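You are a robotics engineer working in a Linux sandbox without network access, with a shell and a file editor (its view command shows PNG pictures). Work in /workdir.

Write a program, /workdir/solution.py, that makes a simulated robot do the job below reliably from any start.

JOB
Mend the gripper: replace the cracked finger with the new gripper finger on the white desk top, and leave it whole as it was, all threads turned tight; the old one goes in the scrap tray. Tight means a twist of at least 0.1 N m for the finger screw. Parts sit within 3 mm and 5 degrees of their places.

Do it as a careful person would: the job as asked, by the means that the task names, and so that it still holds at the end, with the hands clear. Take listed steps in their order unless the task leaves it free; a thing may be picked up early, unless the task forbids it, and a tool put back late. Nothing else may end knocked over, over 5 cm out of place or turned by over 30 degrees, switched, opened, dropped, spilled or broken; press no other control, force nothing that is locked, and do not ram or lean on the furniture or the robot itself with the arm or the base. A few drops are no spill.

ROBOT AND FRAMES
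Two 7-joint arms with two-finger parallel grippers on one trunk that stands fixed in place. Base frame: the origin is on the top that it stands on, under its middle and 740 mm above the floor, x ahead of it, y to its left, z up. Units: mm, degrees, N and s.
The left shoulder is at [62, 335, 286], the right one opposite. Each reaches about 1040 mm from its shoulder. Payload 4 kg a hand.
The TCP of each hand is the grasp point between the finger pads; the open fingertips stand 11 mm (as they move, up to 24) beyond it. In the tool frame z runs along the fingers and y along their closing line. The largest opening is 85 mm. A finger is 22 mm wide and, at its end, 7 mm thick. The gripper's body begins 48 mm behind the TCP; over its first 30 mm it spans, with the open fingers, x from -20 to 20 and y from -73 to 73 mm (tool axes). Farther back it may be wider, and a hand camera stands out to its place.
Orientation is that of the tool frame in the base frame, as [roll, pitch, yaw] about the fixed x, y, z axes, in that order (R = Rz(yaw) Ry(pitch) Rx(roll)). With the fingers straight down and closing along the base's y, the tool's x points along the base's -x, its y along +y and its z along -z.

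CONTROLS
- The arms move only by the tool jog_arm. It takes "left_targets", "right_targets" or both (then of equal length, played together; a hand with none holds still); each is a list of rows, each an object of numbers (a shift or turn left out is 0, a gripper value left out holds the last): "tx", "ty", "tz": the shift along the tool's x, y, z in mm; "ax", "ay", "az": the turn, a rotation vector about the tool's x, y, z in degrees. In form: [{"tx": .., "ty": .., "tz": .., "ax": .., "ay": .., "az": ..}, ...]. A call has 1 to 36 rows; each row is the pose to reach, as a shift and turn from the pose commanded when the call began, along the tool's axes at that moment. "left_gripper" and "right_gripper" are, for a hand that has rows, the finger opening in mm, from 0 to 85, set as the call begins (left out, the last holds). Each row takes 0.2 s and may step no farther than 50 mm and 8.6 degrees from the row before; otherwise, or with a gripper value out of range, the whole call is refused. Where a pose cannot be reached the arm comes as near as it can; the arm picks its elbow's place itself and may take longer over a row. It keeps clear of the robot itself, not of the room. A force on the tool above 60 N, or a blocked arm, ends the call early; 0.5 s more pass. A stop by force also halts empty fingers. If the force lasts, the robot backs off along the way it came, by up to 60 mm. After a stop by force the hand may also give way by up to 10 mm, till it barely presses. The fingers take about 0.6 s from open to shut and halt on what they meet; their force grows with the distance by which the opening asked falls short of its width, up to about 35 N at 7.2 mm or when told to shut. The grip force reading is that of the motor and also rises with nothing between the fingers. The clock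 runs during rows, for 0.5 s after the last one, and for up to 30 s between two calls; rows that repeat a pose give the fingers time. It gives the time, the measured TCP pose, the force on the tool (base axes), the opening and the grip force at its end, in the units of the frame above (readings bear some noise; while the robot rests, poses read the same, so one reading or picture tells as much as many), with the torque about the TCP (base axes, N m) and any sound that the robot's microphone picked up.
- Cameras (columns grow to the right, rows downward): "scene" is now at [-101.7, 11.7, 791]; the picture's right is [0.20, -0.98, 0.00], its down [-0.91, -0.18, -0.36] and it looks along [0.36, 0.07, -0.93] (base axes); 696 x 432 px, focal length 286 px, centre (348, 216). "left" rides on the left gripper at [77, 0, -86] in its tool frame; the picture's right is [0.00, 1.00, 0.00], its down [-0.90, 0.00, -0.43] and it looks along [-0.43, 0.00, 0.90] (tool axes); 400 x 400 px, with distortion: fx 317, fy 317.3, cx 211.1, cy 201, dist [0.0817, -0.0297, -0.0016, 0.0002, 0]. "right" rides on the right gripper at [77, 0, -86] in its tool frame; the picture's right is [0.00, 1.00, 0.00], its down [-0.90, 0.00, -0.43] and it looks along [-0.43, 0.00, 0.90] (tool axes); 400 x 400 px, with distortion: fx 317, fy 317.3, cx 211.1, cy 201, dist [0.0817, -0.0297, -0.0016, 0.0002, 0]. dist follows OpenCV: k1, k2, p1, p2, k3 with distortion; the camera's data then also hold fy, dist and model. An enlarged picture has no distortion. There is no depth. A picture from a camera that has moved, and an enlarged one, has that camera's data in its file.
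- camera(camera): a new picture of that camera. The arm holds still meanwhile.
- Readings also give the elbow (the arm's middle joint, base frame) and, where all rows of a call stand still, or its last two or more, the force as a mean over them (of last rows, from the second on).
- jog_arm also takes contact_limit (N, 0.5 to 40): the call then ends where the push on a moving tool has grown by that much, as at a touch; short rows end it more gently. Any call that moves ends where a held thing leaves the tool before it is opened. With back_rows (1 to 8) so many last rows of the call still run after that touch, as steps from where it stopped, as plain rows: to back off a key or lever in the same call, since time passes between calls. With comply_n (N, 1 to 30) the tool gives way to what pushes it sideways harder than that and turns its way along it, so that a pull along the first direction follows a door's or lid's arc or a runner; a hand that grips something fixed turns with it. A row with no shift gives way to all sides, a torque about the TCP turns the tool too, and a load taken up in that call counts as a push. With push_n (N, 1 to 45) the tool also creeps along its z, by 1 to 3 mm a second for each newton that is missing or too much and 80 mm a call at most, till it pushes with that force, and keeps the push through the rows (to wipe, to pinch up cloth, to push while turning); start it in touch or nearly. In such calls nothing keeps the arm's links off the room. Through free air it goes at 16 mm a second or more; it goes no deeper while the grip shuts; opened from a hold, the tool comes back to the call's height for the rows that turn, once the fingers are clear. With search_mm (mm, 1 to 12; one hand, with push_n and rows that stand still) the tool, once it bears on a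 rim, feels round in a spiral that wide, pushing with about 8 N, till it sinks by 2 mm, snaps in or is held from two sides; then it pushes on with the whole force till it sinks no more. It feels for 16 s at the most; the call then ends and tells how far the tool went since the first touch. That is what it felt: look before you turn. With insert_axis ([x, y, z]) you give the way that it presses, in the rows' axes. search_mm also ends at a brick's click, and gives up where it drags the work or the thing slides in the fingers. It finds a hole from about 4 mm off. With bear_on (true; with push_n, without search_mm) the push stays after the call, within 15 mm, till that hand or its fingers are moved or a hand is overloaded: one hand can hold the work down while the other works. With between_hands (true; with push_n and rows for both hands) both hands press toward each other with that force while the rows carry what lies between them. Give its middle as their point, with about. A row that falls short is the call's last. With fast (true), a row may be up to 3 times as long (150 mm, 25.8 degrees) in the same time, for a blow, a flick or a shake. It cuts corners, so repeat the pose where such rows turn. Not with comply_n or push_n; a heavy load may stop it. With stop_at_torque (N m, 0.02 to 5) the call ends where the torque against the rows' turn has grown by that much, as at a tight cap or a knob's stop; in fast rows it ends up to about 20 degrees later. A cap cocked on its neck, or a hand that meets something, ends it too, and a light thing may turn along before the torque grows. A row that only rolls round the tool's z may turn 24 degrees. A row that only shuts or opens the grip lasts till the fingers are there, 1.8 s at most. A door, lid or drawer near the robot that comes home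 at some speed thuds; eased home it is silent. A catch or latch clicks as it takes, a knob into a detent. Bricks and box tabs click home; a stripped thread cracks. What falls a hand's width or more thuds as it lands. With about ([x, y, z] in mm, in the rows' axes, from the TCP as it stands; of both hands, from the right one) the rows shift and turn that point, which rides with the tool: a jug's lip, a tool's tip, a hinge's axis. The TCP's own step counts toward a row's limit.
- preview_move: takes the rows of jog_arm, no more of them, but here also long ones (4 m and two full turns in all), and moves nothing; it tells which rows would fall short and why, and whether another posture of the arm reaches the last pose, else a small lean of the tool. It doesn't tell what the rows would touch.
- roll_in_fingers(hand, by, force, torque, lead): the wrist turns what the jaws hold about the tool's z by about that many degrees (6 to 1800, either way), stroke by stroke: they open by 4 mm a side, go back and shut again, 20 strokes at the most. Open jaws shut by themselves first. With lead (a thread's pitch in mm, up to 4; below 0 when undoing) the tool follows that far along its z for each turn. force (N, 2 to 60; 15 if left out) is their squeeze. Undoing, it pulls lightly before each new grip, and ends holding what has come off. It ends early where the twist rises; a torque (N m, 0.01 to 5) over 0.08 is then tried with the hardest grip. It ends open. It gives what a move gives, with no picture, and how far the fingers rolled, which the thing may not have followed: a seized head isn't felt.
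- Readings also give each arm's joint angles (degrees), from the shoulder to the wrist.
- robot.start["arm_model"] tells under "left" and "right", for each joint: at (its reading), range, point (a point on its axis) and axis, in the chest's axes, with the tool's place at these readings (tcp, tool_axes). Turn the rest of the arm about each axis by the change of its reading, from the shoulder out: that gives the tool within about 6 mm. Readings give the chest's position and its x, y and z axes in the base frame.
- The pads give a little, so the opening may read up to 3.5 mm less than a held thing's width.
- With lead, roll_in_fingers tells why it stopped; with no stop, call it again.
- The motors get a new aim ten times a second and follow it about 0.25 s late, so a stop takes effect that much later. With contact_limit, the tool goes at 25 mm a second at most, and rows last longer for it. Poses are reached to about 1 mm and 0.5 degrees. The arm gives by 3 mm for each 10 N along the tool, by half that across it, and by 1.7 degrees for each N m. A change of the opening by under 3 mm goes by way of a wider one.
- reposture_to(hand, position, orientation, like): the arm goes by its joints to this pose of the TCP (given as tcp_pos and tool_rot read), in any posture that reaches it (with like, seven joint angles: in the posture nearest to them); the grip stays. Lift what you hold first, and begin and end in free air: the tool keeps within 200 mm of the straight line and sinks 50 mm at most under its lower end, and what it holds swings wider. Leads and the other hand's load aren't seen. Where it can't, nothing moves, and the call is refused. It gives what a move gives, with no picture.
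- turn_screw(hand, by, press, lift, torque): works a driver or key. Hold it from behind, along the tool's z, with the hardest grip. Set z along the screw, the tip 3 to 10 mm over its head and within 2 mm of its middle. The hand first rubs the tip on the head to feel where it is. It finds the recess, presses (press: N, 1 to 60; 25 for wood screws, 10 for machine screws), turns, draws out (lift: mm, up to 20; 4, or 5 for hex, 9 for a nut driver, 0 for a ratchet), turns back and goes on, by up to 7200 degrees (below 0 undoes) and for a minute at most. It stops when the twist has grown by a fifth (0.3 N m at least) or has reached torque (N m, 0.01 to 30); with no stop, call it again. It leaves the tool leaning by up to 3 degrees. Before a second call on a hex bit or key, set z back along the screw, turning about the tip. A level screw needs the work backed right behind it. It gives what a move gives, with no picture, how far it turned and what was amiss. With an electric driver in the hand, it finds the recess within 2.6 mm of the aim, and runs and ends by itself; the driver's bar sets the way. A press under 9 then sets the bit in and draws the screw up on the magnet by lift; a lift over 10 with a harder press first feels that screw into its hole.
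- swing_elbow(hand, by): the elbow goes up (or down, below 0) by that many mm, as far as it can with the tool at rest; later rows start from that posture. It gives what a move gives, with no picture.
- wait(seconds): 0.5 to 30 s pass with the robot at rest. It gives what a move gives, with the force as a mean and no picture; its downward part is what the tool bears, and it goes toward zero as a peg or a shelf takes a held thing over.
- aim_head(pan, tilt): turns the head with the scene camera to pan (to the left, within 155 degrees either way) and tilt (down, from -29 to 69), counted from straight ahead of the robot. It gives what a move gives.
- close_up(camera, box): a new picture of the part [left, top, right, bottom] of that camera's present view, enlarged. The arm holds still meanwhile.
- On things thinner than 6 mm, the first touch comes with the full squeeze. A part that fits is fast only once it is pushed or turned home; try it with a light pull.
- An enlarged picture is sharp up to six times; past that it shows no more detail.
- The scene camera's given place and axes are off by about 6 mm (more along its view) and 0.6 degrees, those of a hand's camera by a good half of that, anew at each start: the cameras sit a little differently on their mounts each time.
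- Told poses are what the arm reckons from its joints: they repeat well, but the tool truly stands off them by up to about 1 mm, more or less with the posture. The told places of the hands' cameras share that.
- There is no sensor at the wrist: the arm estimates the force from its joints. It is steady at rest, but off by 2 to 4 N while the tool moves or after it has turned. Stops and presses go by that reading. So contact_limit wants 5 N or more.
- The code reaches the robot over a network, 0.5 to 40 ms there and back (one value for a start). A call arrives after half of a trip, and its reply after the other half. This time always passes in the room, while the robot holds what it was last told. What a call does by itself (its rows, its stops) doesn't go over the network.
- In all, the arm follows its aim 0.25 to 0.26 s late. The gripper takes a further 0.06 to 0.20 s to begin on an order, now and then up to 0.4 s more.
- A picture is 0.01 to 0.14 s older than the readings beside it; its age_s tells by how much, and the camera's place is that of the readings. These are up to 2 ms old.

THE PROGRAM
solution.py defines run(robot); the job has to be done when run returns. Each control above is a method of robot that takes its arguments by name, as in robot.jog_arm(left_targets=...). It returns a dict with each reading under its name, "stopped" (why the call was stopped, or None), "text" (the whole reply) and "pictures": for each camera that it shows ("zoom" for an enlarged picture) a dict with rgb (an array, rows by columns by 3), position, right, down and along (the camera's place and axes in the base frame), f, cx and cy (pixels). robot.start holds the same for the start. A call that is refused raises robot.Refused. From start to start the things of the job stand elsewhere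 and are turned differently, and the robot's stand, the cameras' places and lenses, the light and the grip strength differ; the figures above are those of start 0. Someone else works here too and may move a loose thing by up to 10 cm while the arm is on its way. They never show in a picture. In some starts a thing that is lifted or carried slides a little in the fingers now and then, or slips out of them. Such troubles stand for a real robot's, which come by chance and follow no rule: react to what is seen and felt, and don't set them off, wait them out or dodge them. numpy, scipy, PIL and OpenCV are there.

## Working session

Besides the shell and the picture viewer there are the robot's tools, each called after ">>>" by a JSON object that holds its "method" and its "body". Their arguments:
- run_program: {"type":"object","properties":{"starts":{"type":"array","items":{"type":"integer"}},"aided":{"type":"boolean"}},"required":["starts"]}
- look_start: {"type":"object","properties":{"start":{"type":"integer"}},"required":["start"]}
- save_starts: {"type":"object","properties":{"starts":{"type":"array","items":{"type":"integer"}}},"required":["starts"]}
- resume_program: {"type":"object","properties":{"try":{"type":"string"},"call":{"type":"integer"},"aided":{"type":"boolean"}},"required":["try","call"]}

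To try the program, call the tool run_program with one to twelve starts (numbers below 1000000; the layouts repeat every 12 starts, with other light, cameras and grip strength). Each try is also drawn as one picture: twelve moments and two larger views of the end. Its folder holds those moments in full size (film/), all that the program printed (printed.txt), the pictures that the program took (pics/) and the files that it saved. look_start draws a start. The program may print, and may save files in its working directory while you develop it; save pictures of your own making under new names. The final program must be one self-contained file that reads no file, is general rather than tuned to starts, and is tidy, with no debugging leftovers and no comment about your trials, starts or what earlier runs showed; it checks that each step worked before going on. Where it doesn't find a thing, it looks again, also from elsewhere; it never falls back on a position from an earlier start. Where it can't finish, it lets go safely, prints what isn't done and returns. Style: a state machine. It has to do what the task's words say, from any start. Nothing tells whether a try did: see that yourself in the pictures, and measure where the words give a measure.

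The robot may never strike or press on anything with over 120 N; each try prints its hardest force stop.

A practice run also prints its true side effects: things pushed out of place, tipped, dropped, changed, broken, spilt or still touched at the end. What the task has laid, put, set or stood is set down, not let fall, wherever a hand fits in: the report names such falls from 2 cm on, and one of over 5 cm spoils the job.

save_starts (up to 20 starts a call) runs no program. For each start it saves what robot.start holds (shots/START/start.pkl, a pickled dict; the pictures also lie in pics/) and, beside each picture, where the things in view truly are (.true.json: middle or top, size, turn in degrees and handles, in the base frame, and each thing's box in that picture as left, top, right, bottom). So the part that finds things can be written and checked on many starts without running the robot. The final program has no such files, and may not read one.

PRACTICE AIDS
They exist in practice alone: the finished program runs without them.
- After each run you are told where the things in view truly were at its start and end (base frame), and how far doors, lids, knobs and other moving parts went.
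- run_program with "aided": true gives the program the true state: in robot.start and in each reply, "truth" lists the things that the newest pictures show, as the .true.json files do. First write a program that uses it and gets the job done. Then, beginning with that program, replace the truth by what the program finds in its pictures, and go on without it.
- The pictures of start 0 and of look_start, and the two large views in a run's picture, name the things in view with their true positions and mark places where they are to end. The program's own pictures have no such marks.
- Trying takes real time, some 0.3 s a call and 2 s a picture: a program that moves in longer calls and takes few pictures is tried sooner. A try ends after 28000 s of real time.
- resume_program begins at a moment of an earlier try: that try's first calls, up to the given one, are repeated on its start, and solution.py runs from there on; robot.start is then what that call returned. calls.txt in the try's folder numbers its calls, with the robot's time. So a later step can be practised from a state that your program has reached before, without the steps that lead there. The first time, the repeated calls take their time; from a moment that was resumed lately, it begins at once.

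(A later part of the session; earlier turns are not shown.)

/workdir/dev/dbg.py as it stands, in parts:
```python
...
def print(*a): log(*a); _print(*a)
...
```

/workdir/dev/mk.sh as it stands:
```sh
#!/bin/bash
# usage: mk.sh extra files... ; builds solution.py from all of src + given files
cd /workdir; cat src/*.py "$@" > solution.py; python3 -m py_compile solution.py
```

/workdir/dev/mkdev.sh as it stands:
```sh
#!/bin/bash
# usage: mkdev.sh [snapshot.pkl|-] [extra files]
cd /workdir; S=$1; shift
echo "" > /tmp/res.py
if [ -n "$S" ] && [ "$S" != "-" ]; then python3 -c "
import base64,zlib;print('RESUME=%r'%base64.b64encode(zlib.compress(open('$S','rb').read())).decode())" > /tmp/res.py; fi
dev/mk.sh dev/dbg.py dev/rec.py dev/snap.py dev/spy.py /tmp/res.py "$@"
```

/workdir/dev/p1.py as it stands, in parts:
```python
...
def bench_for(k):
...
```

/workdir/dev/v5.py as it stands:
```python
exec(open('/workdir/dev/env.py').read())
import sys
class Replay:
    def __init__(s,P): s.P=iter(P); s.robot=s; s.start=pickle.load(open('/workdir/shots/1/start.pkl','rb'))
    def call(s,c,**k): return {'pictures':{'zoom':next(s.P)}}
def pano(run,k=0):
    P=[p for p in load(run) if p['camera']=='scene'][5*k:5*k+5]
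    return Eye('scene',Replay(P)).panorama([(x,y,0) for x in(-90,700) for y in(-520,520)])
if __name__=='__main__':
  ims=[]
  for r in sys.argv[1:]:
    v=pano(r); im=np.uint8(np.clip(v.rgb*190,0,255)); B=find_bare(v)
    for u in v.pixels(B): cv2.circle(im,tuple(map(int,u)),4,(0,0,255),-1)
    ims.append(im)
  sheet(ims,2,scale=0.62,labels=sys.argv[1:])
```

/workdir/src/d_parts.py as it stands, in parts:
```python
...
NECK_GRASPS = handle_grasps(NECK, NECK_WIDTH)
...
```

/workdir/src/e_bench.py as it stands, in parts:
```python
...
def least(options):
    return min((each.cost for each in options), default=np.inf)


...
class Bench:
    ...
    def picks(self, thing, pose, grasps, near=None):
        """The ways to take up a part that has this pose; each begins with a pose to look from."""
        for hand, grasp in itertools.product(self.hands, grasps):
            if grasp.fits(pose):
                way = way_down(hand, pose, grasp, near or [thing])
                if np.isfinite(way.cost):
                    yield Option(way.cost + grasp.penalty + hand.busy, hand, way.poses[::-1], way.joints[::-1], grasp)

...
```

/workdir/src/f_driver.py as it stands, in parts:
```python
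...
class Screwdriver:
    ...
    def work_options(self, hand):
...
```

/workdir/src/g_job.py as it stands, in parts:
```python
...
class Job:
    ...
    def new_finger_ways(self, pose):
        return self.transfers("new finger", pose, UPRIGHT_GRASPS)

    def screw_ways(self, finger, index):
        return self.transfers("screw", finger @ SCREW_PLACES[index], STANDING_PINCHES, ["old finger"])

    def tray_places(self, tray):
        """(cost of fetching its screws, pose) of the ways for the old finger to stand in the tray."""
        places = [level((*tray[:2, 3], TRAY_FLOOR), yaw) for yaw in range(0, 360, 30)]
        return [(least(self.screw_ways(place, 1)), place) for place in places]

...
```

```bash
cd /workdir; cat dev/dbg.py dev/rec.py dev/snap.py dev/spy.py dev/drop.py dev/x2.py
```

```text
# ---- development only
np.set_printoptions(precision=2,suppress=True,linewidth=190)
_call=Link.call
_print=print
def log(*a):
    with open('log.txt','a') as f: _print(*a,file=f)
def print(*a): log(*a); _print(*a)
def _logged(self,control,**k):
    self.n=getattr(self,'n',0)+1
    try: o=_call(self,control,**k)
    except Trouble as t:
        self.n-=1; print('   REFUSED',control,t); raise
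    h=k.get('hand') or ('left' if 'left_targets' in k else 'right' if 'right_targets' in k else None)
    if control=='preview_move': log(self.n,control,o['text'][:300]); return o
    if h and h+'_tcp_pos' in o:
        extra=[l for l in o['text'].split('\n') if not any(l.startswith(p) for p in('left_','right_','time_s','chest','head pan','truth','left joints','right joints','stopped in'))]
        log(' ',self.n,control[:5],'t',o['time_s'],h[0],o[h+'_tcp_pos'],o[h+'_tool_rot'],'F',o[h+'_wrist_force'],'op',o[h+'_opening'],o[h+'_grasp_force'],'q',[round(x) for x in o[h+'_joint angles']],('like '+str([round(x) for x in k['like']])) if 'like' in k else '','STOP '+o['stopped'][:110] if o['stopped'] else '',extra or '')
    else: log(' ',self.n,control,k.get('camera',''),'t',o.get('time_s'))
    return o
Link.call=_logged
def truth(link,name): return [t for t in link.readings.get('truth',[]) if name in t['name']]

# ---- recording of pictures with the truth (development only)
import pickle
_rec=[]
_call2=Link.call
def _recorded(self,control,**k):
    o=_call2(self,control,**k)
    if control in('close_up','camera'):
        key='zoom' if control=='close_up' else k['camera']; p=dict(o['pictures'][key])
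        p['png']=cv2.imencode('.png',p.pop('rgb')[...,::-1])[1].tobytes()
        p.update(tag=getattr(self,'tag',''),camera=k['camera'],control=control,truth=o.get('truth'),n=getattr(self,'n',0),
                 readings={a:b for a,b in self.readings.items() if a.startswith(('left_','right_','time'))})
        with open('rec.pkl','ab') as f: pickle.dump(p,f)
    return o
Link.call=_recorded

# ---- snapshots for resume_program (development only)
import pickle,io,base64,zlib,traceback,time as _time
class _P(pickle.Pickler):
    def persistent_id(s,o):
        if o is s.robot: return 'robot'
        if isinstance(o,type) and globals().get(o.__name__) is o and o.__module__==Hand.__module__: return o.__name__
class _U(pickle.Unpickler):
    def persistent_load(s,k): return s.robot if k=='robot' else globals()[k]
def _snap(job):
    L=job.bench.link; L.readings.pop('pictures',None); f=io.BytesIO(); p=_P(f); p.robot=L.robot; p.dump(job)
    open('snap_%04d_%s.pkl'%(getattr(L,'n',0),job.state),'wb').write(f.getvalue())
def _wrap(name):
    f=getattr(Job,name)
    def g(self):
        L=self.bench.link
        if self.state==name:
            print('== %s call %d t %.0f cpu %.0f'%(name,getattr(L,'n',0),L.readings['time_s'],_time.process_time())); L.tag=name; _snap(self)
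            if name in STOP_AT: return 'done'
        return f(self)
    setattr(Job,name,g)
STOP_AT=(); RESUME=None; PATCH=None
for _n,_f in list(vars(Job).items()):
    if callable(_f) and getattr(_f,'__code__',None) and _f.__code__.co_argcount==1 and _n not in('run','decide','finished','steps','next_step','efforts') and not _n.startswith('_'): _wrap(_n)
def run(robot):
    if RESUME:
        u=_U(io.BytesIO(zlib.decompress(base64.b64decode(RESUME)))); u.robot=robot; job=u.load(); job.bench.link.readings.update(robot.start); upgrade(job)
    else: job=Job(robot)
    if PATCH: PATCH(job)
    try: job.run()
    except Exception: print(traceback.format_exc()[-900:])
    print('end call',job.bench.link.n,'t',job.bench.link.readings['time_s'])
def upgrade(job):
    b=job.bench; r=b.room
    if hasattr(job,'filled'): return
    if not hasattr(r,'remote'):
        r.remote=np.full(GROUND.shape[:2],1e4); r.bare=np.zeros(GROUND.shape[:2])
        keep={k:v for k,v in r.things.items() if k!='old finger' or ground_under(b.places[k])!=74}; r.things={k:v for k,v in keep.items() if k in('seat','tray')}; r.things['g']=r.ground[:3]; r.claim(r.things); r.things=keep
        for t in keep: r.claim([t],15)
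        for p in np.array(b.bare,float): r.bare=np.maximum(r.bare,48-norm(GROUND-p))
        b.bare=r.bare
    b.lost=set(job.lost); job.filled=set(job.moved); job.left=set(BOTH); job.done.add('count_screws'); job.stages=set()
    d=job.driver
    for h in b.hands:
        h.stopover=None; h.grasp=None; h.__dict__.pop('load',None)
        if h.held=='screwdriver': h.grasp=d.rear_grasp if d.neck_grasp is None else Grasp(d.neck_grasp,27)
        elif h.held: h.grasp=Grasp(job.grasp,22.5)

# ---- logs of inner results (development only)
def _spy(cls,name,show):
    f=getattr(cls,name)
    def g(self,*a,**k):
        r=f(self,*a,**k)
        try: show(self,r,*a,**k)
        except Exception as e: log('spy',name,repr(e))
        return r
    setattr(cls,name,g)
def _pp(p): return '%s yaw %.1f tilt %.0f'%(p[:3,3].round(1),heading(p[:3,0]),np.degrees(np.arccos(np.clip(p[2,2],-1,1))))
_spy(Bench,'candidates',lambda s,r,thing,view: log('CAND',thing,[(round(float(a),2),_pp(b)) for a,b in r[:3]]))
_spy(Bench,'calibrate',lambda s,r,h: print('CAL',h.name,_pp(s.seats[h]) if h in s.seats else None,np.r_[difference(np.eye(4),s.eyes[h].correction)]))
_spy(Screwdriver,'measure',lambda s,r: print('TIP',s.tip,'azimuth',s.azimuth))
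_spy(Screwdriver,'aim_at',lambda s,r,i: print('AIM',i,apply(inverse(s.bench.seats[s.hand]),s.place)-HOLES[i]))
_spy(Screwdriver,'stroke',lambda s,r,i,*a,**k: log('STROKE h %.2f'%s.heights[i],'stop',r,'swing %.0f'%wrap(heading(s.hand.pose[:3,0])-s.azimuth),'torque',s.hand.reading('wrist_torque'),'tip',s.tip,'place',apply(inverse(s.bench.seats[s.hand]),s.place)-HOLES[i],'room %.0f'%s.hand.elbow_room(s.hand.joints)))
_spy(Screwdriver,'set_in',lambda s,r,*a: log('IN',s.tip_offset(s.hand.pose),'aim',s.tip_offset(s.hand.aim)))
_spy(Screwdriver,'meeting',lambda s,r,*a: log('MEET',r[0].cost,r[1].cost,r[0].poses[1][:3,3],r[1].poses[1][:3,2]))
_spy(Hand,'press',lambda s,r,*a: log('PRESS short %.2f'%r))
_fc=find_circles
def find_circles(view,pose,middles,*a):
    r=_fc(view,pose,middles,*a); log('CIRC',(apply(inverse(pose),r[0])-middles)[:,:2].round(2).tolist(),r[1]); return r
def _gi(g):
    for n in 'UPRIGHT_GRASPS FALLEN_GRASPS STANDING_PINCHES CORNER_PINCHES LOOSE_PINCHES REAR_GRASPS DRIVER_GRASPS'.split():
        for i,x in enumerate(globals()[n]):
            if np.allclose(x.pose,g.pose): return '%s[%d]'%(n,i)
_spy(Bench,'fetch',lambda s,h,t,o: print('GOT',t,h.name,_gi(h.grasp),'op',h.opening,'at',_pp(s.places[t]),'stopover',h.stopover is not None and _pp(h.stopover)))
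_fd=fit_driver
def fit_driver(views):
    r=_fd(views); print('FIT %.2f'%r[0],r[1][:3,3],r[1][:3,0]); return r

# ---- practice of the recovery: the fingers are opened on purpose during a carry (development only)
DROP={'rate':{}, 'rng':None, 'count':0}
_rep=Hand.reposture
def _dropping(self,target,joints):
    rng=DROP['rng']; rate=DROP['rate'].get(self.held,0)
    way=norm(target[:3,3]-self.pose[:3,3])
    if rate and self.stopover is None and not self.other.held==self.held and rng.uniform()<1-np.exp(-way*rate/1000):
        q=self.joints+rng.uniform(0.1,1)*(joints-self.joints)
        _rep(self,frame(*self.arm.skeleton(q)[2:]),q)
        thing,self.held=self.held,None; self.play([self.aim]*3,min(self.opening+14,85)); self.play([self.aim],0); DROP['count']+=1
        print('DROP',thing,'at',self.pose[:3,3]); self.held=thing; self.check_loads()
    return _rep(self,target,joints)
Hand.reposture=_dropping
def _seed(job): DROP['rng']=np.random.default_rng(int(abs(job.bench.link.robot.start['pictures']['scene']['position'][0])*10)+SALT)
def _true(b,name): return [(t['centre'],t.get('yaw'),t.get('tilt')) for t in truth(b.link,name)]
_spy(Bench,'search',lambda s,r,t,*a: print('FOUND',t,_pp(s.places[t]),'z',s.places[t][:3,2],'truth',[x for x in _true(s,{'new finger':'gripper finger','old finger':'cracked'}.get(t,t)) if abs(x[0][2]-109)>1 and abs(x[0][2]-77)>1]))
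SALT=0

def PATCH(job):
    _seed(job); DROP['rate']={'new finger':5}
    steps=Job.steps
    Job.steps=lambda self:[s for s in steps(self) if s[0] in('rise','survey','calibrate','take_new_finger')]
    def fit(self):
        b=self.bench; hand=b.holder('new finger')
        if DROP['count']>=4 or b.link.readings['time_s']>520: return 'done'
        self.visits.clear()
        there=way_down(hand,raised(b.seats[hand],30),hand.grasp,['seat']); hand.go(there.poses[0],there.joints)
        hand.travel(raised(there.poses[0],20),there.joints[0])
        far=hand.plan([hand.home])[1]; hand.travel(hand.home,far[0])
        return 'decide'
    Job.fit_new_finger=fit; _wrap('fit_new_finger')
    def cal(self):
        for h in self.bench.hands: self.bench.calibrate(h)
        return self.finished()
```

```bash
cd /workdir; cp -r src dev/src_049; dev/mkdev.sh - ; wc -l solution.py
```

```text
2251 solution.py
```

>>> {"method": "run_program", "body": {"starts": [72,73], "aided": true}}

```text
start 72: the program ran to its end; ended at 1148 s after 596 calls; force stops 0; side effects: none; picture: runs/050_start72/film.png
truly, at the start (base frame, mm): gripper finger middle [174.0, -121.0, 35.0], turned 86.0 degrees; gripper finger middle [110.0, -29.0, 109.0], turned -90.0 degrees; cracked finger middle [110.0, 69.0, 109.0], turned 90.0 degrees; scrap tray top [44.0, -176.0, 4.0], turned 39.0 degrees; screw holder middle [248.0, 50.0, 7.0], turned 54.0 degrees
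truly, at the end (base frame, mm): gripper finger middle [110.0, 69.0, 109.0], turned 90.0 degrees; gripper finger middle [110.0, -29.0, 109.0], turned -90.0 degrees; finger screw middle [110.0, -27.0, 77.0], turned 90.0 degrees; finger screw middle [110.0, -49.0, 77.0], turned 90.0 degrees; cracked finger middle [44.0, -175.0, 39.0], turned 150.0 degrees; scrap tray top [44.0, -176.0, 4.0], turned 39.0 degrees
== rise call 0 t 0 cpu 0
== survey call 4 t 17 cpu 0
== calibrate call 12 t 18 cpu 2
CAL left [109.5  69.3  74. ] yaw 89.8 tilt 0 [ 0.09 -0.87 -1.21 -0.15 -0.11 -0.12]
CAL right [111.2  68.8  74. ] yaw 89.9 tilt 0 [ 3.14 -0.6   1.74  0.3   0.11 -0.06]
== pick_driver call 37 t 82 cpu 4
GOT screwdriver left DRIVER_GRASPS[30] op 27.3 at [294.3 177.7  17.7] yaw 178.1 tilt 3 stopover False
== pass_driver call 48 t 105 cpu 5
== undo_screws call 57 t 131 cpu 6
TIP [ 18.53   5.95 155.99] azimuth 89.91812283062553
== regrip_driver call 71 t 151 cpu 6
== pass_driver call 80 t 171 cpu 7
== undo_screws call 90 t 191 cpu 7
TIP [  2.04   1.07 161.07] azimuth 89.91812283062553
AIM 0 [0.65 0.06 0.  ]
undo_screws: the screwdriver does not find the recess
== recover call 148 t 310 cpu 8
== undo_screws call 149 t 312 cpu 8
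TIP [  2.57   0.89 158.09] azimuth 89.91812283062553
AIM 0 [0.31 0.11 0.  ]
undo_screws: the screwdriver has left the recess
== recover call 167 t 336 cpu 8
== undo_screws call 168 t 337 cpu 8
TIP [  2.48   0.72 155.39] azimuth 89.91812283062553
AIM 0 [ 0.09 -0.11  0.  ]
AIM 1 [0.14 0.29 0.  ]
== take_old_finger call 278 t 571 cpu 9
GOT old finger left UPRIGHT_GRASPS[1] op 22.0 at [109.5  68.8  74. ] yaw 89.9 tilt 0 stopover False
== scrap_old_finger call 291 t 592 cpu 11
== take_new_finger call 301 t 606 cpu 12
GOT new finger left UPRIGHT_GRASPS[1] op 22.0 at [ 173.6 -121.3    0. ] yaw 86.3 tilt 0 stopover False
== fit_new_finger call 311 t 620 cpu 13
== align_new_finger call 319 t 632 cpu 13
== take_screw call 343 t 668 cpu 14
== set_screw call 357 t 692 cpu 15
== count_screws call 366 t 704 cpu 15
== take_screw call 368 t 708 cpu 15
== set_screw call 380 t 727 cpu 16
== count_screws call 389 t 740 cpu 17
== tighten_screws call 391 t 745 cpu 17
TIP [  2.52   0.82 155.48] azimuth 89.91812283062553
AIM 1 [-0.24 -0.3   0.  ]
AIM 0 [0.29 0.43 0.  ]
AIM 1 [ 0.04 -0.12  0.  ]
== check_screws call 537 t 1061 cpu 18
TIP [  2.83   0.19 155.58] azimuth 89.91812283062553
AIM 0 [0.19 0.13 0.  ]
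AIM 1 [-0.03  0.09  0.  ]
== pass_driver_back call 571 t 1103 cpu 18
== lay_driver call 581 t 1126 cpu 19
== inspect call 590 t 1141 cpu 19
== leave call 596 t 1148 cpu 20
The gripper is mended.
end call 596 t 1147.5

start 73: the program ran to its end; ended at 1007 s after 542 calls; force stops 0; side effects: none; picture: runs/050_start73/film.png
truly, at the start (base frame, mm): gripper finger middle [44.0, 112.0, 35.0], turned -66.0 degrees; gripper finger middle [190.0, 29.0, 109.0], turned 90.0 degrees; cracked finger middle [190.0, -69.0, 109.0], turned -90.0 degrees; scrap tray top [213.0, 232.0, 4.0], turned -92.0 degrees; leaflet middle [464.0, -40.0, 133.0], turned -83.0 degrees; cross screwdriver middle [209.0, -229.0, 15.0], turned -33.0 degrees; tape measure middle [760.0, 440.0, 33.0], turned 115.0 degrees; screw holder middle [91.0, -64.0, 7.0], turned -70.0 degrees; scrap tray middle [213.0, 232.0, 14.0], turned -92.0 degrees
truly, at the end (base frame, mm): gripper finger middle [190.0, -69.0, 109.0], turned -90.0 degrees; gripper finger middle [190.0, 29.0, 109.0], turned 90.0 degrees; finger screw middle [190.0, 27.0, 77.0], turned -90.0 degrees; finger screw middle [190.0, 49.0, 77.0], turned -90.0 degrees; finger screw middle [190.0, -67.0, 77.0], turned -175.0 degrees; finger screw middle [190.0, -89.0, 77.0], turned -170.0 degrees; cracked finger middle [212.0, 235.0, 39.0], turned -31.0 degrees; scrap tray top [213.0, 232.0, 4.0], turned -92.0 degrees; leaflet middle [464.0, -40.0, 133.0], turned -83.0 degrees; safety goggles middle [530.0, -460.0, 37.0], turned -105.0 degrees
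== rise call 0 t 0 cpu 0
== survey call 4 t 19 cpu 0
== calibrate call 12 t 20 cpu 3
CAL right [189.2 -68.3  74. ] yaw -89.8 tilt 0 [ 0.3   0.28 -7.56  0.18 -0.37 -0.18]
CAL left [190.3 -69.2  74. ] yaw -90.1 tilt 0 [ 0.5  -0.17 -5.37 -0.03  0.01 -0.03]
== pick_driver call 39 t 81 cpu 5
GOT screwdriver right DRIVER_GRASPS[22] op 26.4 at [ 120.9 -171.5   17.7] yaw -33.3 tilt 3 stopover False
== pass_driver call 50 t 101 cpu 7
== undo_screws call 60 t 121 cpu 7
TIP [  2.62  -0.67 155.38] azimuth -90.06794283622072
AIM 0 [-0.11 -0.07  0.  ]
AIM 1 [-0.42 -0.15  0.  ]
== take_old_finger call 213 t 458 cpu 8
GOT old finger right UPRIGHT_GRASPS[0] op 21.9 at [189.1 -68.   74. ] yaw -89.5 tilt 0 stopover False
== scrap_old_finger call 225 t 483 cpu 10
== take_new_finger call 235 t 497 cpu 10
GOT new finger right UPRIGHT_GRASPS[1] op 21.9 at [ 43.4 113.9   0. ] yaw -65.5 tilt 0 stopover False
== fit_new_finger call 246 t 514 cpu 12
== align_new_finger call 254 t 524 cpu 12
== take_screw call 266 t 545 cpu 12
== set_screw call 277 t 557 cpu 13
== count_screws call 286 t 568 cpu 13
== take_screw call 288 t 569 cpu 14
== set_screw call 300 t 582 cpu 14
== count_screws call 309 t 594 cpu 15
== tighten_screws call 311 t 597 cpu 15
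TIP [  6.25  -0.29 155.41] azimuth -90.06794283622072
AIM 1 [-0.13 -0.47  0.  ]
tighten_screws: the screwdriver has shifted in the jaws
== recover call 356 t 673 cpu 15
== tighten_screws call 357 t 674 cpu 15
TIP [  2.93  -0.57 155.58] azimuth -90.06794283622072
AIM 1 [0.21 0.26 0.  ]
AIM 0 [-0.19  0.09  0.  ]
AIM 1 [-0.35 -0.06  0.  ]
== check_screws call 486 t 935 cpu 16
TIP [  2.04  -0.5  155.29] azimuth -90.06794283622072
AIM 0 [-0.19  0.06  0.  ]
AIM 1 [-0.1   0.12  0.  ]
== pass_driver_back call 518 t 973 cpu 17
== lay_driver call 526 t 987 cpu 17
== inspect call 536 t 1004 cpu 17
== leave call 542 t 1007 cpu 19
The gripper is mended.
end call 542 t 1006.9
```

```bash
cd /workdir; ls runs | tail -4; grep -n -E "IN |STROKE|TIP|AIM|undo_screws:" runs/050_start72/log.txt | sed -n 1,60p | cut -c1-200
```

```text
049_start64
049_start68
050_start72
050_start73
109:TIP [ 18.53   5.95 155.99] azimuth 89.91812283062553
154:TIP [  2.04   1.07 161.07] azimuth 89.91812283062553
159:AIM 0 [0.65 0.06 0.  ]
162:IN [-0.61 -1.5   1.91] aim [ 0.58  0.57 -1.8 ]
164:STROKE h 1.22 stop False swing 49 torque [-0.14 -0.04 -0.14] tip [  2.04   1.07 161.07] place [0.65 0.06 0.  ] room 143
167:IN [-0.44 -1.32  1.31] aim [-0.09 -0.35 -1.38]
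169:STROKE h 1.52 stop False swing 49 torque [ 0.03  0.05 -0.15] tip [  2.04   1.07 161.07] place [0.65 0.06 0.  ] room 143
172:IN [-0.53 -1.41  2.31] aim [-0.04 -0.78 -1.08]
174:STROKE h 1.62 stop False swing 49 torque [ 0.24  0.13 -0.04] tip [  2.04   1.07 161.07] place [0.65 0.06 0.  ] room 142
177:IN [-0.53 -1.31  2.71] aim [ 0.08 -0.68 -0.98]
179:STROKE h 1.82 stop False swing 49 torque [-0.22  0.2  -0.05] tip [  2.04   1.07 161.07] place [0.65 0.06 0.  ] room 142
182:IN [-0.48 -1.4   2.81] aim [ 0.3  -0.45 -0.78]
184:STROKE h 2.12 stop False swing 49 torque [-0.23  0.23 -0.13] tip [  2.04   1.07 161.07] place [0.65 0.06 0.  ] room 143
187:IN [-0.76 -1.41  2.91] aim [-0.23 -0.55 -0.48]
189:STROKE h 2.22 stop False swing 49 torque [ 0.12  0.32 -0.12] tip [  2.04   1.07 161.07] place [0.65 0.06 0.  ] room 142
192:IN [-0.63 -1.03  3.01] aim [-0.33 -0.94 -0.38]
194:STROKE h 2.52 stop False swing 49 torque [ 0.08  0.17 -0.07] tip [  2.04   1.07 161.07] place [0.65 0.06 0.  ] room 142
197:IN [-0.43 -1.04  3.61] aim [ 0.28 -0.43 -0.08]
199:STROKE h 2.62 stop False swing 49 torque [ 0.16  0.06 -0.1 ] tip [  2.04   1.07 161.07] place [0.65 0.06 0.  ] room 142
202:IN [-0.36 -1.23  3.61] aim [ 0.01 -0.46  0.02]
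204:STROKE h 2.92 stop False swing 49 torque [ 0.01  0.15 -0.12] tip [  2.04   1.07 161.07] place [0.65 0.06 0.  ] room 142
207:IN [-0.46 -1.13  3.91] aim [-0.27 -0.02  0.32]
209:STROKE h 3.12 stop False swing 49 torque [ 0.22  0.2  -0.1 ] tip [  2.04   1.07 161.07] place [0.65 0.06 0.  ] room 143
212:IN [-0.39 -1.13  4.11] aim [-0.03  0.28  0.52]
214:STROKE h 3.42 stop False swing 49 torque [ 0.1  -0.09  0.01] tip [  2.04   1.07 161.07] place [0.65 0.06 0.  ] room 143
217:IN [-0.28 -0.87  4.32] aim [-0.03  0.09  0.82]
219:STROKE h 3.62 stop False swing 49 torque [ 0.12  0.06 -0.06] tip [  2.04   1.07 161.07] place [0.65 0.06 0.  ] room 144
222:undo_screws: the screwdriver does not find the recess
239:TIP [  2.57   0.89 158.09] azimuth 89.91812283062553
244:AIM 0 [0.31 0.11 0.  ]
247:IN [ 0.12 -0.72  2.19] aim [0.14 0.27 1.02]
249:undo_screws: the screwdriver has left the recess
266:TIP [  2.48   0.72 155.39] azimuth 89.91812283062553
271:AIM 0 [ 0.09 -0.11  0.  ]
274:IN [-0.08 -0.4   4.  ] aim [-0.52 -0.23  1.02]
276:STROKE h 4.40 stop False swing 49 torque [-0.01 -0.31 -0.12] tip [  2.48   0.72 155.39] place [ 0.09 -0.11  0.  ] room 138
279:IN [-0.34 -0.15  5.29] aim [-0.23 -0.37  1.8 ]
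281:STROKE h 4.80 stop False swing 49 torque [-0.19 -0.02 -0.16] tip [  2.48   0.72 155.39] place [ 0.09 -0.11  0.  ] room 139
284:IN [-0.29 -0.35  5.19] aim [-0.47  0.13  2.2 ]
286:STROKE h 4.80 stop False swing 49 torque [-0.08 -0.32 -0.03] tip [  2.48   0.72 155.39] place [ 0.09 -0.11  0.  ] room 140
289:IN [-0.18  0.09  4.9 ] aim [-0.92 -0.13  2.2 ]
291:STROKE h 5.19 stop False swing 49 torque [-0.23  0.25 -0.1 ] tip [  2.48   0.72 155.39] place [ 0.09 -0.11  0.  ] room 139
294:IN [-0.47 -0.24  5.09] aim [-0.47  0.1   2.59]
296:STROKE h 5.60 stop False swing 49 torque [-0.12 -0.35 -0.24] tip [  2.48   0.72 155.39] place [ 0.09 -0.11  0.  ] room 140
299:IN [-0.44 -0.16  6.2 ] aim [-0.59 -0.19  3.  ]
301:STROKE h 5.61 stop False swing 49 torque [-0.08  0.04 -0.14] tip [  2.48   0.72 155.39] place [ 0.09 -0.11  0.  ] room 142
304:IN [-0.35 -0.62  5.5 ] aim [-0.97 -0.53  3.01]
306:STROKE h 5.20 stop False swing 49 torque [-0.01 -0.21 -0.22] tip [  2.48   0.72 155.39] place [ 0.09 -0.11  0.  ] room 140
309:IN [-0.65 -0.61  5.5 ] aim [-0.89 -0.92  2.6 ]
311:STROKE h 5.50 stop False swing 49 torque [-0.01  0.   -0.15] tip [  2.48   0.72 155.39] place [ 0.09 -0.11  0.  ] room 141
317:AIM 1 [0.14 0.29 0.  ]
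320:IN [-0.06 -0.5   1.99] aim [-0.51 -0.4  -1.8 ]
322:STROKE h 1.00 stop False swing 49 torque [-0.04 -0.29 -0.21] tip [  2.48   0.72 155.39] place [0.14 0.29 0.  ] room 139
325:IN [ 0.05 -0.23  0.9 ] aim [-0.42  0.02 -1.6 ]
327:STROKE h 1.19 stop False swing 49 torque [-0.17 -0.06 -0.24] tip [  2.48   0.72 155.39] place [0.14 0.29 0.  ] room 137
330:IN [-0.06 -0.2   2.29] aim [-0.19  0.08 -1.41]
332:STROKE h 1.60 stop False swing 49 torque [-0.05  0.   -0.03] tip [  2.48   0.72 155.39] place [0.14 0.29 0.  ] room 139
335:IN [ 0.01 -0.6   2.6 ] aim [-0.15 -0.01 -1.  ]
337:STROKE h 1.90 stop False swing 49 torque [-0.11  0.05 -0.18] tip [  2.48   0.72 155.39] place [0.14 0.29 0.  ] room 140
340:IN [-0.14 -0.22  2.9 ] aim [ 0.18 -0.47 -0.7 ]
```

View /workdir/runs/050_start72/film.png

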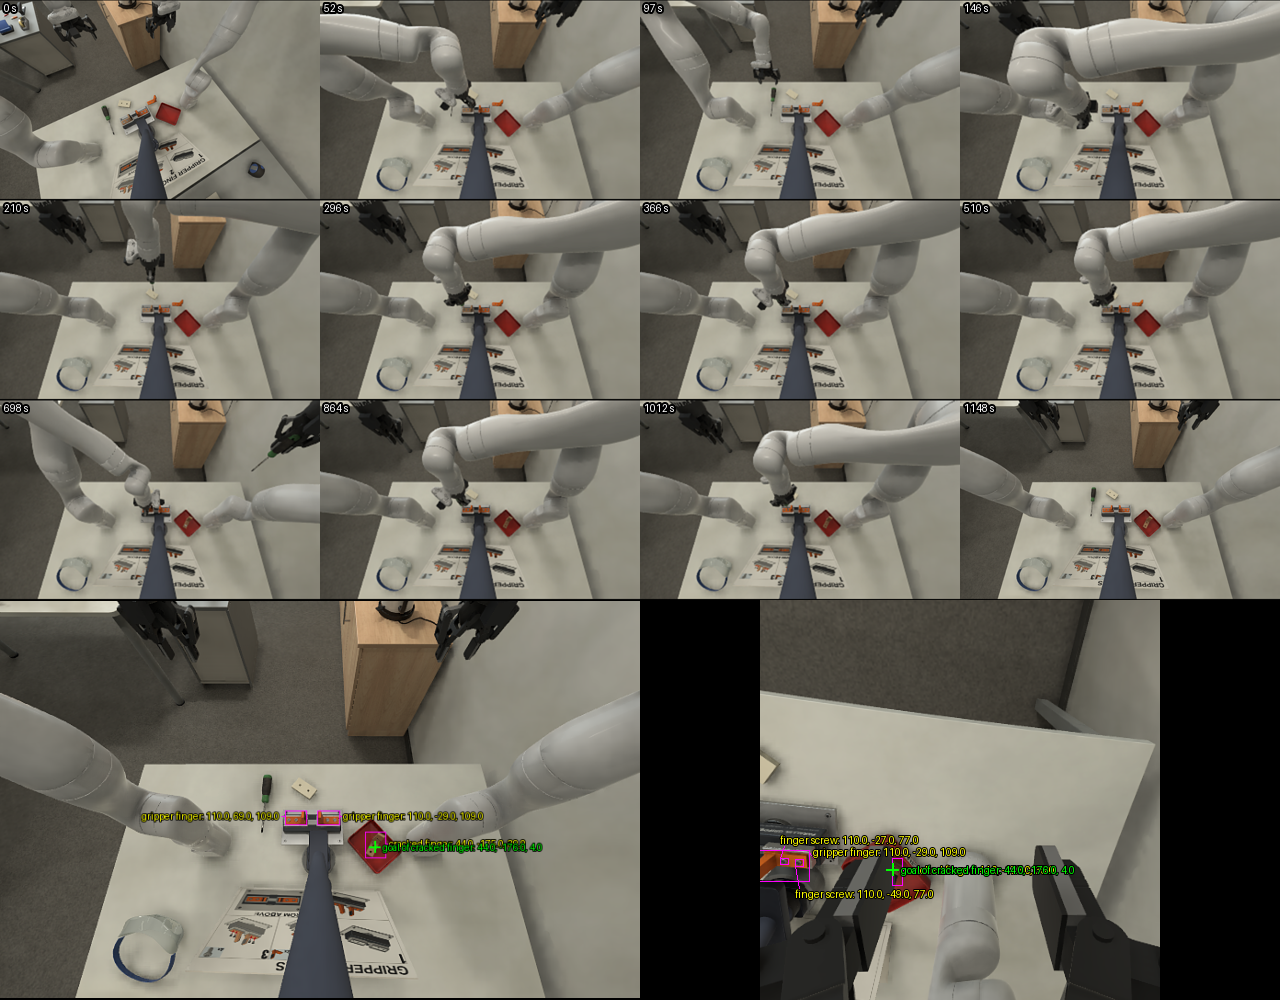

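```bash
cd /workdir; cat dev/c1.py; python3 dev/c1.py '050_*'; cat dev/p1.py dev/env.py | head -80
```

```text
import re,glob,sys,numpy as np
from collections import OrderedDict
for f in sorted(glob.glob('/workdir/runs/'+sys.argv[1]+'/log.txt')):
    last={}; st=None; D=OrderedDict(); T=OrderedDict(); t0=0
    for l in open(f):
        if l.startswith('=='): st=l.split()[1]
        m=re.match(r'\s+(\d+) (\w+) t ([\d.]+) (\w) \[(.*?)\] .* op ([\d.]+) ([\d.]+)',l)
        if m:
            p=np.array(eval(m[5])); h=m[4]; held=float(m[7])>15 and float(m[6])>3
            if h in last and last[h][1]:
                d=np.linalg.norm(p-last[h][0]); k=st[:9]+('' if float(last[h][2])<26 or 'driver' in st or 'screws' in st else '*')
                if d>12: D[k]=D.get(k,0)+d
            last[h]=(p,held,m[6])
    print(f.split('/')[-2],round(sum(D.values())),' '.join(f'{k}:{v:.0f}' for k,v in D.items()))
050_start72 10510 pick_driv:80 pass_driv:598 undo_scre:3868 regrip_dr:283 recover*:99 take_old_*:656 take_old_:94 scrap_old:469 take_new_:80 fit_new_f:367 take_scre:161 set_screw:886 tighten_s:1583 check_scr:993 lay_drive:292
050_start73 7485 pick_driv:80 pass_driv:329 undo_scre:931 take_old_*:530 take_old_:94 scrap_old:485 take_new_:80 fit_new_f:384 take_scre:161 set_screw:961 tighten_s:2191 recover*:48 check_scr:882 lay_drive:328
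exec(open('/workdir/dev/v5.py').read().split("if __name__")[0])
import time,os
class Fake:
    start=pickle.load(open('/workdir/shots/1/start.pkl','rb'))
PANO={0:'046_start48',1:'046_start49',2:'046_start50',3:'046_start63',4:'046_start64',5:'046_start53',6:'045_start54',7:'045_start55',8:'046_start68',9:'045_start57',10:'045_start58',11:'046_start59'}
def bare_for(k):
    f='/workdir/pics/bare%d.npy'%k
    if not os.path.exists(f): np.save(f,find_bare(pano(PANO[k])))
    return np.load(f)
def bench_for(k):
    J=Job(Fake); b=J.bench; C,N,Dr,H,T=LAYOUTS[k]
    b.note('seat',level((*C[:2],74),C[2])); b.note('new finger',level((*N[:2],0),N[2])); b.note('tray',level((*T[:2],0),T[2]))
    b.note('screwdriver',level((*Dr[:2],13),Dr[2])@shift(-12)@turn(y=3)@shift(-90))
    b.room.claim(b.room.things); bare=bare_for(k); b.room.bare=b.bare=bare; b.note('old finger',b.places['seat'])
    for h in b.hands:
        b.seats[h]=b.places['seat']; b.link.readings[h.name+'_joint angles']=j=h.plan([h.home])[1][0]
        b.link.readings[h.name+'_tcp_pos']=h.home[:3,3]; b.link.readings[h.name+'_tool_rot']=Rotation.from_matrix(h.home[:3,:3]).as_euler('xyz',degrees=True); h.aim=h.pose
    return J,b
import sys; sys.path.insert(0,'/workdir/dev')
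import glob as _g
for _f in sorted(_g.glob('/workdir/src/*.py')): exec(compile(open(_f).read(),_f,'exec'))
from data import *
np.set_printoptions(precision=2,suppress=True,linewidth=190)
def tool(p,h=None):
    h=h or p['camera']; r=p['readings']; return frame(r[h+'_tcp_pos'],Rotation.from_euler('xyz',r[h+'_tool_rot'],degrees=True).as_matrix())
def white_of(P,cam):
    W=[]
    for p in P:
        if p['camera']==cam and p['f']<400:
            rgb=p['rgb'].reshape(-1,3).astype(np.float32)+4; b=rgb[rgb[:,1]>=np.percentile(rgb[:,1],70)]; W.append(np.median(b/b[:,1:2],axis=0))
    return np.median(W,axis=0) if W else np.float32([1.05,1,0.9])
def views(run,corr=None):
    P=load(run); W={c:white_of(P,c) for c in('scene','left','right')}
    for p in P: p['white']=W[p['camera']]
    return P
def V(p,c=np.eye(4)): return View(p,c,p['white'])
def snapshot(path):
    import io
    class R:
        start=pickle.load(open('/workdir/shots/1/start.pkl','rb'))
    class U(pickle.Unpickler):
        def persistent_load(s,k): return R if k=='robot' else globals()[k]
    return U(open(_g.glob('/workdir/runs/'+path)[0],'rb')).load()
```

```bash
cd /workdir; grep -l "left the tool\|slipped out" runs/*/log.txt | head -30; for f in $(grep -l "left the tool" runs/04[0-8]*/log.txt runs/03*/log.txt 2>/dev/null); do echo $f; grep -B2 "left the tool" $f | cut -c1-210 | tail -9; done | head -90
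```

```text
runs/036_start27/log.txt
runs/043_start49/log.txt
runs/045_start49/log.txt
runs/045_start53/log.txt
runs/046_start49/log.txt
runs/046_start53/log.txt
runs/046_start59/log.txt
runs/049_start48/log.txt
runs/049_start49/log.txt
runs/049_start50/log.txt
runs/049_start55/log.txt
runs/049_start64/log.txt
runs/049_start68/log.txt
runs/043_start49/log.txt
 [ 0.04  0.03  0.  ]] [0.63 0.58]
== take_screw call 255 t 526 cpu 14
  256 repos t 528.6 l [289.3, 455.0, 470.0] [179.9, -0.2, 28.4] F [0.3, -0.6, -2.0] op 0.0 18.0 q [-24, -6, 4, 82, 0, 104, 0] like [-30, -6, 0, 82, 0, 104, 0] STOP stopped (left hand): the held thing left the t
runs/045_start49/log.txt
  236 jog_a t 482.8 l [190.7, -67.7, 273.3] [-179.8, -1.8, -40.7] F [0.2, 1.6, -5.0] op 29.2 24.4 q [86, 16, 18, 95, -4, 69, -27]   
== take_old_finger call 236 t 483 cpu 10
  237 repos t 488.7 l [247.1, 416.0, 463.1] [179.8, -0.3, 25.9] F [0.8, 1.8, -2.8] op 0.0 20.2 q [-23, -14, 2, 89, 0, 104, -2] like [-30, -15, 0, 89, 0, 106, 0] STOP stopped (left hand): the held thing left the
runs/045_start53/log.txt
== pass_driver_back call 544 t 1008 cpu 17
MEET 3.9038652911578553 0.11361541534346516 [210.68  27.5  243.72] [-0.07  0.45 -0.89]
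  545 repos t 1011.3 r [376.8, -292.1, 430.8] [-179.7, -0.1, 7.1] F [-1.7, 0.9, 3.1] op 0.0 19.4 q [6, 1, -1, 83, 0, 96, 1] like [7, 1, 0, 83, 0, 96, 0] STOP stopped (right hand): the held thing left the tool; 
runs/046_start49/log.txt
  252 jog_a t 501.3 l [191.1, -67.3, 272.3] [179.8, -0.6, -41.5] F [-0.7, -2.4, -2.4] op 28.8 24.9 q [96, 18, 32, 94, -10, 70, -20]   
== take_old_finger call 252 t 501 cpu 11
  253 repos t 507.0 l [294.9, 377.8, 443.7] [179.9, -0.3, 16.4] F [0.0, -1.6, 0.6] op 0.0 20.4 q [-6, -10, 4, 90, 1, 99, -6] like [-30, -15, 0, 89, 0, 106, 0] STOP stopped (left hand): the held thing left the t
--
== set_screw call 312 t 599 cpu 17
  313 repos t 602.3 r [252.2, -159.0, 308.0] [180.0, 0.0, -90.1] F [-0.6, -0.1, -1.7] op 10.8 24.8 q [85, -9, 37, 113, 6, 74, -140] like [93, -9, 43, 112, 6, 75, -142]  
  314 repos t 604.3 r [201.8, -101.0, 210.3] [179.9, -0.2, -89.7] F [0.6, 0.1, -0.2] op 0.0 20.1 q [108, 2, 52, 125, -2, 54, -144] like [117, 9, 62, 127, -10, 50, -138] STOP stopped (right hand): the held thing
runs/046_start53/log.txt
== pass_driver_back call 525 t 1006 cpu 20
MEET 3.9038652911578553 0.44554023055951825 [210.68  27.5  243.72] [-0.01  0.57 -0.82]
  526 repos t 1010.2 r [168.2, -21.3, 255.5] [-170.5, -19.8, 41.5] F [0.0, 0.5, -0.1] op 0.0 19.6 q [34, -9, -32, 128, -8, 38, -18] like [46, -7, 0, 132, -42, 37, 49] STOP stopped (right hand): the held thing l
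runs/046_start59/log.txt
== take_old_finger call 210 t 474 cpu 10
  211 repos t 477.7 r [374.8, -283.0, 497.4] [175.5, 4.9, 53.4] F [0.6, -2.4, -0.9] op 31.2 32.9 q [12, 3, -3, 68, 7, 109, 41] like [15, 3, 0, 69, 7, 109, 41]  
  212 repos t 480.7 r [225.8, -424.3, 469.9] [-180.0, -0.1, -29.4] F [1.7, -0.9, -0.7] op 0.0 30.1 q [-28, -15, 1, 89, 0, 106, 0] like [-30, -15, 0, 89, 0, 106, 0] STOP stopped (right hand): the held thing left
runs/036_start27/log.txt
  110 close_up right t None
REL still 14 [101.48 -25.61 128.26] 79 0.0
  111 jog_a t 180.4 r [108.1, -443.2, 175.0] [180.0, 34.0, -23.1] F [1.4, 0.8, -2.1] op 0.0 31.8 q [-40, 14, 1, 132, 11, 66, 11]  STOP stopped in row 1 (right hand): the held thing left the tool; the commanded 
SLIP 2 15 the right hand was stopped: stopped in row 1 (right hand): the held thing left the tool; the commanded pose is now the measured one [  0.45  -0.05 149.22]
```

```bash
cd /workdir; cat dev/p3.py; grep -n "LAYOUTS" -A14 dev/data.py dev/v5.py | head -40; cat dev/p2.py | head -30
```

```text
exec(open('/workdir/dev/p2.py').read())
def L(g): g=g.pose; return 'az%d lean %d'%(0 if g[1,1]<0 else 180,round(np.degrees(np.arctan2(-g[0,2],-g[2,2]))))
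class Got(Exception): pass
def grab(b,f):
    def fetch(thing,onward): raise Got(thing,onward)
    b.fetch=fetch
    try: f()
    except Got as g: return g.args[1]
    finally: del b.fetch
best=lambda os:min(os,key=lambda o:o.cost,default=None)
f=lambda o:'%s %.1f %s'%(o.hand.name[0],o.cost,L(o.detail)) if o else None
def row(k):
    J,b=bench_for(k); t=time.time(); d=J.driver
    if k in(2,3) and 0: del b.seats[b.hands[1]]
    p=best(grab(b,J.pick_driver)(b.places['screwdriver'])); w=p.hand.other
    w.held='screwdriver'; w.grasp=d.rear_grasp; b.room.things.pop('screwdriver'); d.home=b.places['screwdriver']
    o=best(grab(b,J.take_old_finger)(b.places['seat']))
    place=min(J.tray_places(b.places['tray']),key=lambda c:c[0]+way_down(o.hand,c[1],o.detail,['old finger']).cost)[1]
    b.note('old finger',place)
    n=best(J.new_finger_ways(b.places['new finger']))
    st=''
    if n is None or not np.isfinite(n.cost):
        s=best(b.stopovers('new finger',b.places['new finger'],J.new_finger_ways)); st='stop '+f(s)
    b.room.things.pop('new finger'); b.note('new finger',b.places['seat'])
    S=[]
    for i in (1,0): S.append(best(J.screw_ways(place,i))); J.filled.add(i)
    J.filled=set()
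    return (k,'pick',f(p),'| old',f(o),'yaw %d'%heading(place[:3,0]),'| new',f(n),st,'| screws',f(S[0]),f(S[1]),'| looks',[round(least(foot_views(h,b.places['seat'])),1) for h in b.hands],round(least(foot_views(S[0].hand,place)),1),
      'corner',[round(least(J.way_to_seat(h,'screw',g) for g in CORNER_PINCHES),1) for h in b.hands],round(time.time()-t,1))
if __name__=='__main__':
    from multiprocessing import Pool
    for r in Pool(4).imap(row,range(12)): print(*r)
dev/data.py:2:LAYOUTS=[((110,69,90),(174,-121,86),(191,181,179),(248,50,54),(44,-176,39)),
dev/data.py-3-((190,-69,-90),(44,112,-66),(209,-229,-33),(91,-64,-70),(213,232,-92)),
dev/data.py-4-((190,-269,-90),(116,-109,-176),(189,-438,-2),(82,-191,-54),(246,14,-85)),
dev/data.py-5-((190,-269,-90),(309,-158,-145),(110,-446,-23),(76,-143,-81),(211,25,62)),
dev/data.py-6-((190,-169,-90),(113,12,-32),(261,-330,-7),(13,-127,-108),(238,148,-106)),
dev/data.py-7-((190,-69,-90),(79,186,-1),(239,-158,26),(69,-147,-59),(242,201,-80)),
dev/data.py-8-((190,-169,-90),(126,57,-124),(226,-271,-25),(19,-166,-121),(253,94,113)),
dev/data.py-9-((140,-119,-90),(83,78,-1),(91,-221,4),(12,-115,-110),(208,186,-101)),
dev/data.py-10-((410,169,90),(530,-202,33),(408,358,-173),(564,54,64),(370,-132,91)),
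dev/data.py-11-((190,-69,-90),(98,194,15),(210,-186,-13),(91,98,-104),(243,173,-105)),
dev/data.py-12-((110,69,90),(193,-88,64),(233,220,-148),(266,-21,93),(41,-184,-178)),
dev/data.py-13-((110,69,90),(222,-95,-131),(226,225,161),(244,67,103),(53,-170,95))]   # cracked, new, driver, holder, tray
dev/data.py-14-def load(run):
dev/data.py-15-    out=[]
dev/data.py-16-    with open(f'/workdir/runs/{run}/rec.pkl','rb') as f:
exec(open('/workdir/dev/p1.py').read())
def why(h,b,poses,opening,load=NOTHING,ignore=()):
    joints=h.arm.postures(np.array(poses)); st=h.arm.strain(joints).max(0)+np.repeat(SWIVELS**2*2,2)
    cost,j=h.plan(poses,opening=opening,load=load,near=ignore)
    if not np.isfinite(cost): j=joints[:,np.argmin(st)]
    if np.isnan(j).any(): return 'out of reach'
    tb=h.tool_balls(opening,load); c,r=h.arm.balls(j,tb)
    H=c[...,2]
    G={'unknown':np.max([H-LOW_ROOM,0.9*(95+0.45*H-look_up(b.room.remote,c)),look_up(b.room.bare,c)-8],0),'desk':np.where(np.arange(len(r))<BODY,H,999),'sides':np.minimum(c[...,1]-b.room.sides[0],b.room.sides[1]-c[...,1])}
    for n,boxes in list(b.room.things.items())+[('mastb',MAST_BOXES)]:
        for i,(pose,half) in enumerate(boxes):
            G[n+str(i)]=norm(np.maximum(np.abs(apply(inverse(pose),c))-half,0))
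            if n in ignore: G[n+str(i)][...,BODY:]=999
    for n,balls in (('mast',MAST_BALLS),('ocol',h.other.arm.column),('oup',h.other.arm.upright),('own',h.arm.column)):
        G[n]=(norm(c[...,None,:]-balls[:,:3])-balls[:,3]).min(-1)
    G['own'][...,:8]=999
    L=sorted(((g-r).min(),n,np.unravel_index((g-r).argmin(),g.shape)) for n,g in G.items())[:3]
    return 'cost %.1f strain %.1f'%(cost,h.arm.strain(j).max()),[(np.round(float(g)),n,tuple(map(int,i))) for g,n,i in L],j[-1].round()
```

```bash
cd /workdir; cat > dev/p7.py <<'E'
exec(open('/workdir/dev/p3.py').read().split("def row")[0])
def row(k):
    J,b=bench_for(k); d=J.driver; out=[k]
    ch=[list(J.new_finger_ways(b.places['new finger'])),[w for _,p in J.tray_places(b.places['tray']) for w in J.screw_ways(p,1)]]
    for h in b.hands:
        pick=least(p for p in b.picks('screwdriver',b.places['screwdriver'],NECK_GRASPS) if p.hand is h.other)
        out+=['| worker',h.name[0],'work %.1f pick %.1f'%(least(d.work_options(h)),pick),'chores',[round(float(least(w for w in c if w.hand is not h)),1) for c in ch]]
    return out
from multiprocessing import Pool
for r in Pool(2).imap(row,range(12)): print(*r)
E
time python3 dev/p7.py; python3 dev/p3.py
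```

```text
0 | worker l work 0.6 pick 0.0 chores [2.1, inf] | worker r work 0.1 pick 2.3 chores [2.6, 5.2]
1 | worker l work 0.1 pick 3.3 chores [1.1, 4.1] | worker r work 0.7 pick 0.0 chores [5.5, inf]
2 | worker l work 1.4 pick 2.9 chores [7.0, inf] | worker r work 1.0 pick 2.5 chores [3.6, 4.0]
3 | worker l work 1.4 pick 4.5 chores [4.5, inf] | worker r work 1.0 pick 9.5 chores [1.2, 4.3]
4 | worker l work 0.1 pick 1.8 chores [inf, inf] | worker r work 0.6 pick 0.3 chores [inf, 4.7]
5 | worker l work 0.1 pick 4.3 chores [1.9, 4.1] | worker r work 0.7 pick 2.7 chores [inf, 5.0]
6 | worker l work 0.1 pick 3.6 chores [1.7, inf] | worker r work 0.6 pick 1.6 chores [2.7, 4.2]
7 | worker l work 0.1 pick 10.7 chores [inf, inf] | worker r work 0.7 pick 3.5 chores [inf, 5.6]
8 | worker l work 0.3 pick 1.8 chores [0.7, 4.0] | worker r work 0.7 pick 1.0 chores [inf, 3.2]
9 | worker l work 0.1 pick 2.4 chores [1.9, 4.1] | worker r work 0.7 pick 0.7 chores [inf, 4.4]
10 | worker l work 0.6 pick 0.3 chores [2.0, inf] | worker r work 0.1 pick 2.3 chores [2.3, 5.2]
11 | worker l work 0.6 pick 0.0 chores [3.7, inf] | worker r work 0.1 pick 2.2 chores [3.3, 5.2]
0 pick l 2.4 az0 lean -15 | old l 6.9 az180 lean 0 yaw 29 | new l 2.6 az180 lean 0  | screws l 7.9 az180 lean 0 l 3.9 az180 lean 0 | looks [np.float64(4.9), np.float64(13.8)] 6.8 corner [np.float64(8.8), np.float64(0.9)] 4.5
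1 pick r 3.3 az0 lean 9 | old r 5.0 az0 lean 0 yaw -30 | new r 1.1 az180 lean 0  | screws r 6.8 az0 lean 0 r 3.9 az0 lean 0 | looks [np.float64(13.4), np.float64(4.3)] 6.6 corner [np.float64(0.4), np.float64(5.2)] 5.0
2 pick l 3.4 az0 lean -3 | old l 4.3 az0 lean 0 yaw -149 | new l 3.6 az0 lean 0  | screws l 6.8 az0 lean 0 l 3.9 az0 lean 0 | looks [np.float64(7.1), np.float64(inf)] 5.3 corner [np.float64(6.1), np.float64(inf)] 6.4
3 pick l 10.5 az0 lean 23 | old l 4.8 az0 lean 0 yaw -149 | new l 1.2 az0 lean 0  | screws l 7.0 az0 lean 0 l 3.5 az0 lean 0 | looks [np.float64(7.1), np.float64(inf)] 5.4 corner [np.float64(6.1), np.float64(inf)] 6.3
4 pick l 0.9 az0 lean -3 | old l 6.0 az0 lean 15 yaw -59 | new l inf az180 lean 45 stop l 11.4 az180 lean 45 | screws l 5.5 az0 lean 12 l 4.6 az0 lean 0 | looks [np.float64(6.2), np.float64(12.6)] 4.8 corner [np.float64(1.4), np.float64(inf)] 18.2
5 pick r 4.4 az0 lean 9 | old r 4.8 az180 lean 0 yaw -30 | new r 1.9 az180 lean -15  | screws r 6.8 az0 lean 0 r 3.7 az0 lean 0 | looks [np.float64(13.4), np.float64(4.3)] 6.3 corner [np.float64(0.4), np.float64(5.2)] 6.1
6 pick l 2.2 az0 lean 9 | old l 5.3 az0 lean 15 yaw -59 | new l 2.7 az0 lean 0  | screws l 5.0 az0 lean 12 l 2.2 az0 lean 0 | looks [np.float64(6.2), np.float64(12.6)] 4.3 corner [np.float64(1.4), np.float64(inf)] 7.2
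7 pick l 4.2 az0 lean -3 | old l 7.4 az0 lean 15 yaw -30 | new l inf az0 lean 45 stop l 10.4 az0 lean 45 | screws l 6.4 az0 lean 12 l 7.0 az0 lean 12 | looks [np.float64(6.0), np.float64(12.8)] 5.2 corner [np.float64(1.7), np.float64(inf)] 12.4
8 pick r 2.1 az0 lean 9 | old r 4.3 az0 lean 0 yaw 119 | new r 0.7 az0 lean 0  | screws r 6.7 az0 lean 0 r 2.3 az0 lean 0 | looks [np.float64(11.2), np.float64(5.9)] 4.1 corner [np.float64(0.1), np.float64(4.4)] 8.5
9 pick r 2.4 az0 lean 21 | old r 4.8 az180 lean 0 yaw -59 | new r 1.9 az180 lean -15  | screws r 6.8 az0 lean 0 r 3.6 az180 lean 0 | looks [np.float64(13.4), np.float64(4.3)] 6.1 corner [np.float64(0.4), np.float64(5.2)] 6.2
10 pick l 2.4 az0 lean -15 | old l 7.2 az180 lean 0 yaw 0 | new l 2.3 az180 lean -15  | screws l 8.2 az180 lean 0 l 4.0 az180 lean 0 | looks [np.float64(4.9), np.float64(13.8)] 7.1 corner [np.float64(8.8), np.float64(0.9)] 3.6
11 pick l 2.3 az180 lean -27 | old l 6.8 az180 lean 0 yaw 29 | new l 3.3 az180 lean -15  | screws l 7.9 az180 lean 0 l 5.1 az180 lean 0 | looks [np.float64(4.9), np.float64(13.8)] 6.7 corner [np.float64(8.8), np.float64(0.9)] 3.3
real	0m11.003s
user	0m20.509s
sys	0m0.394s
```

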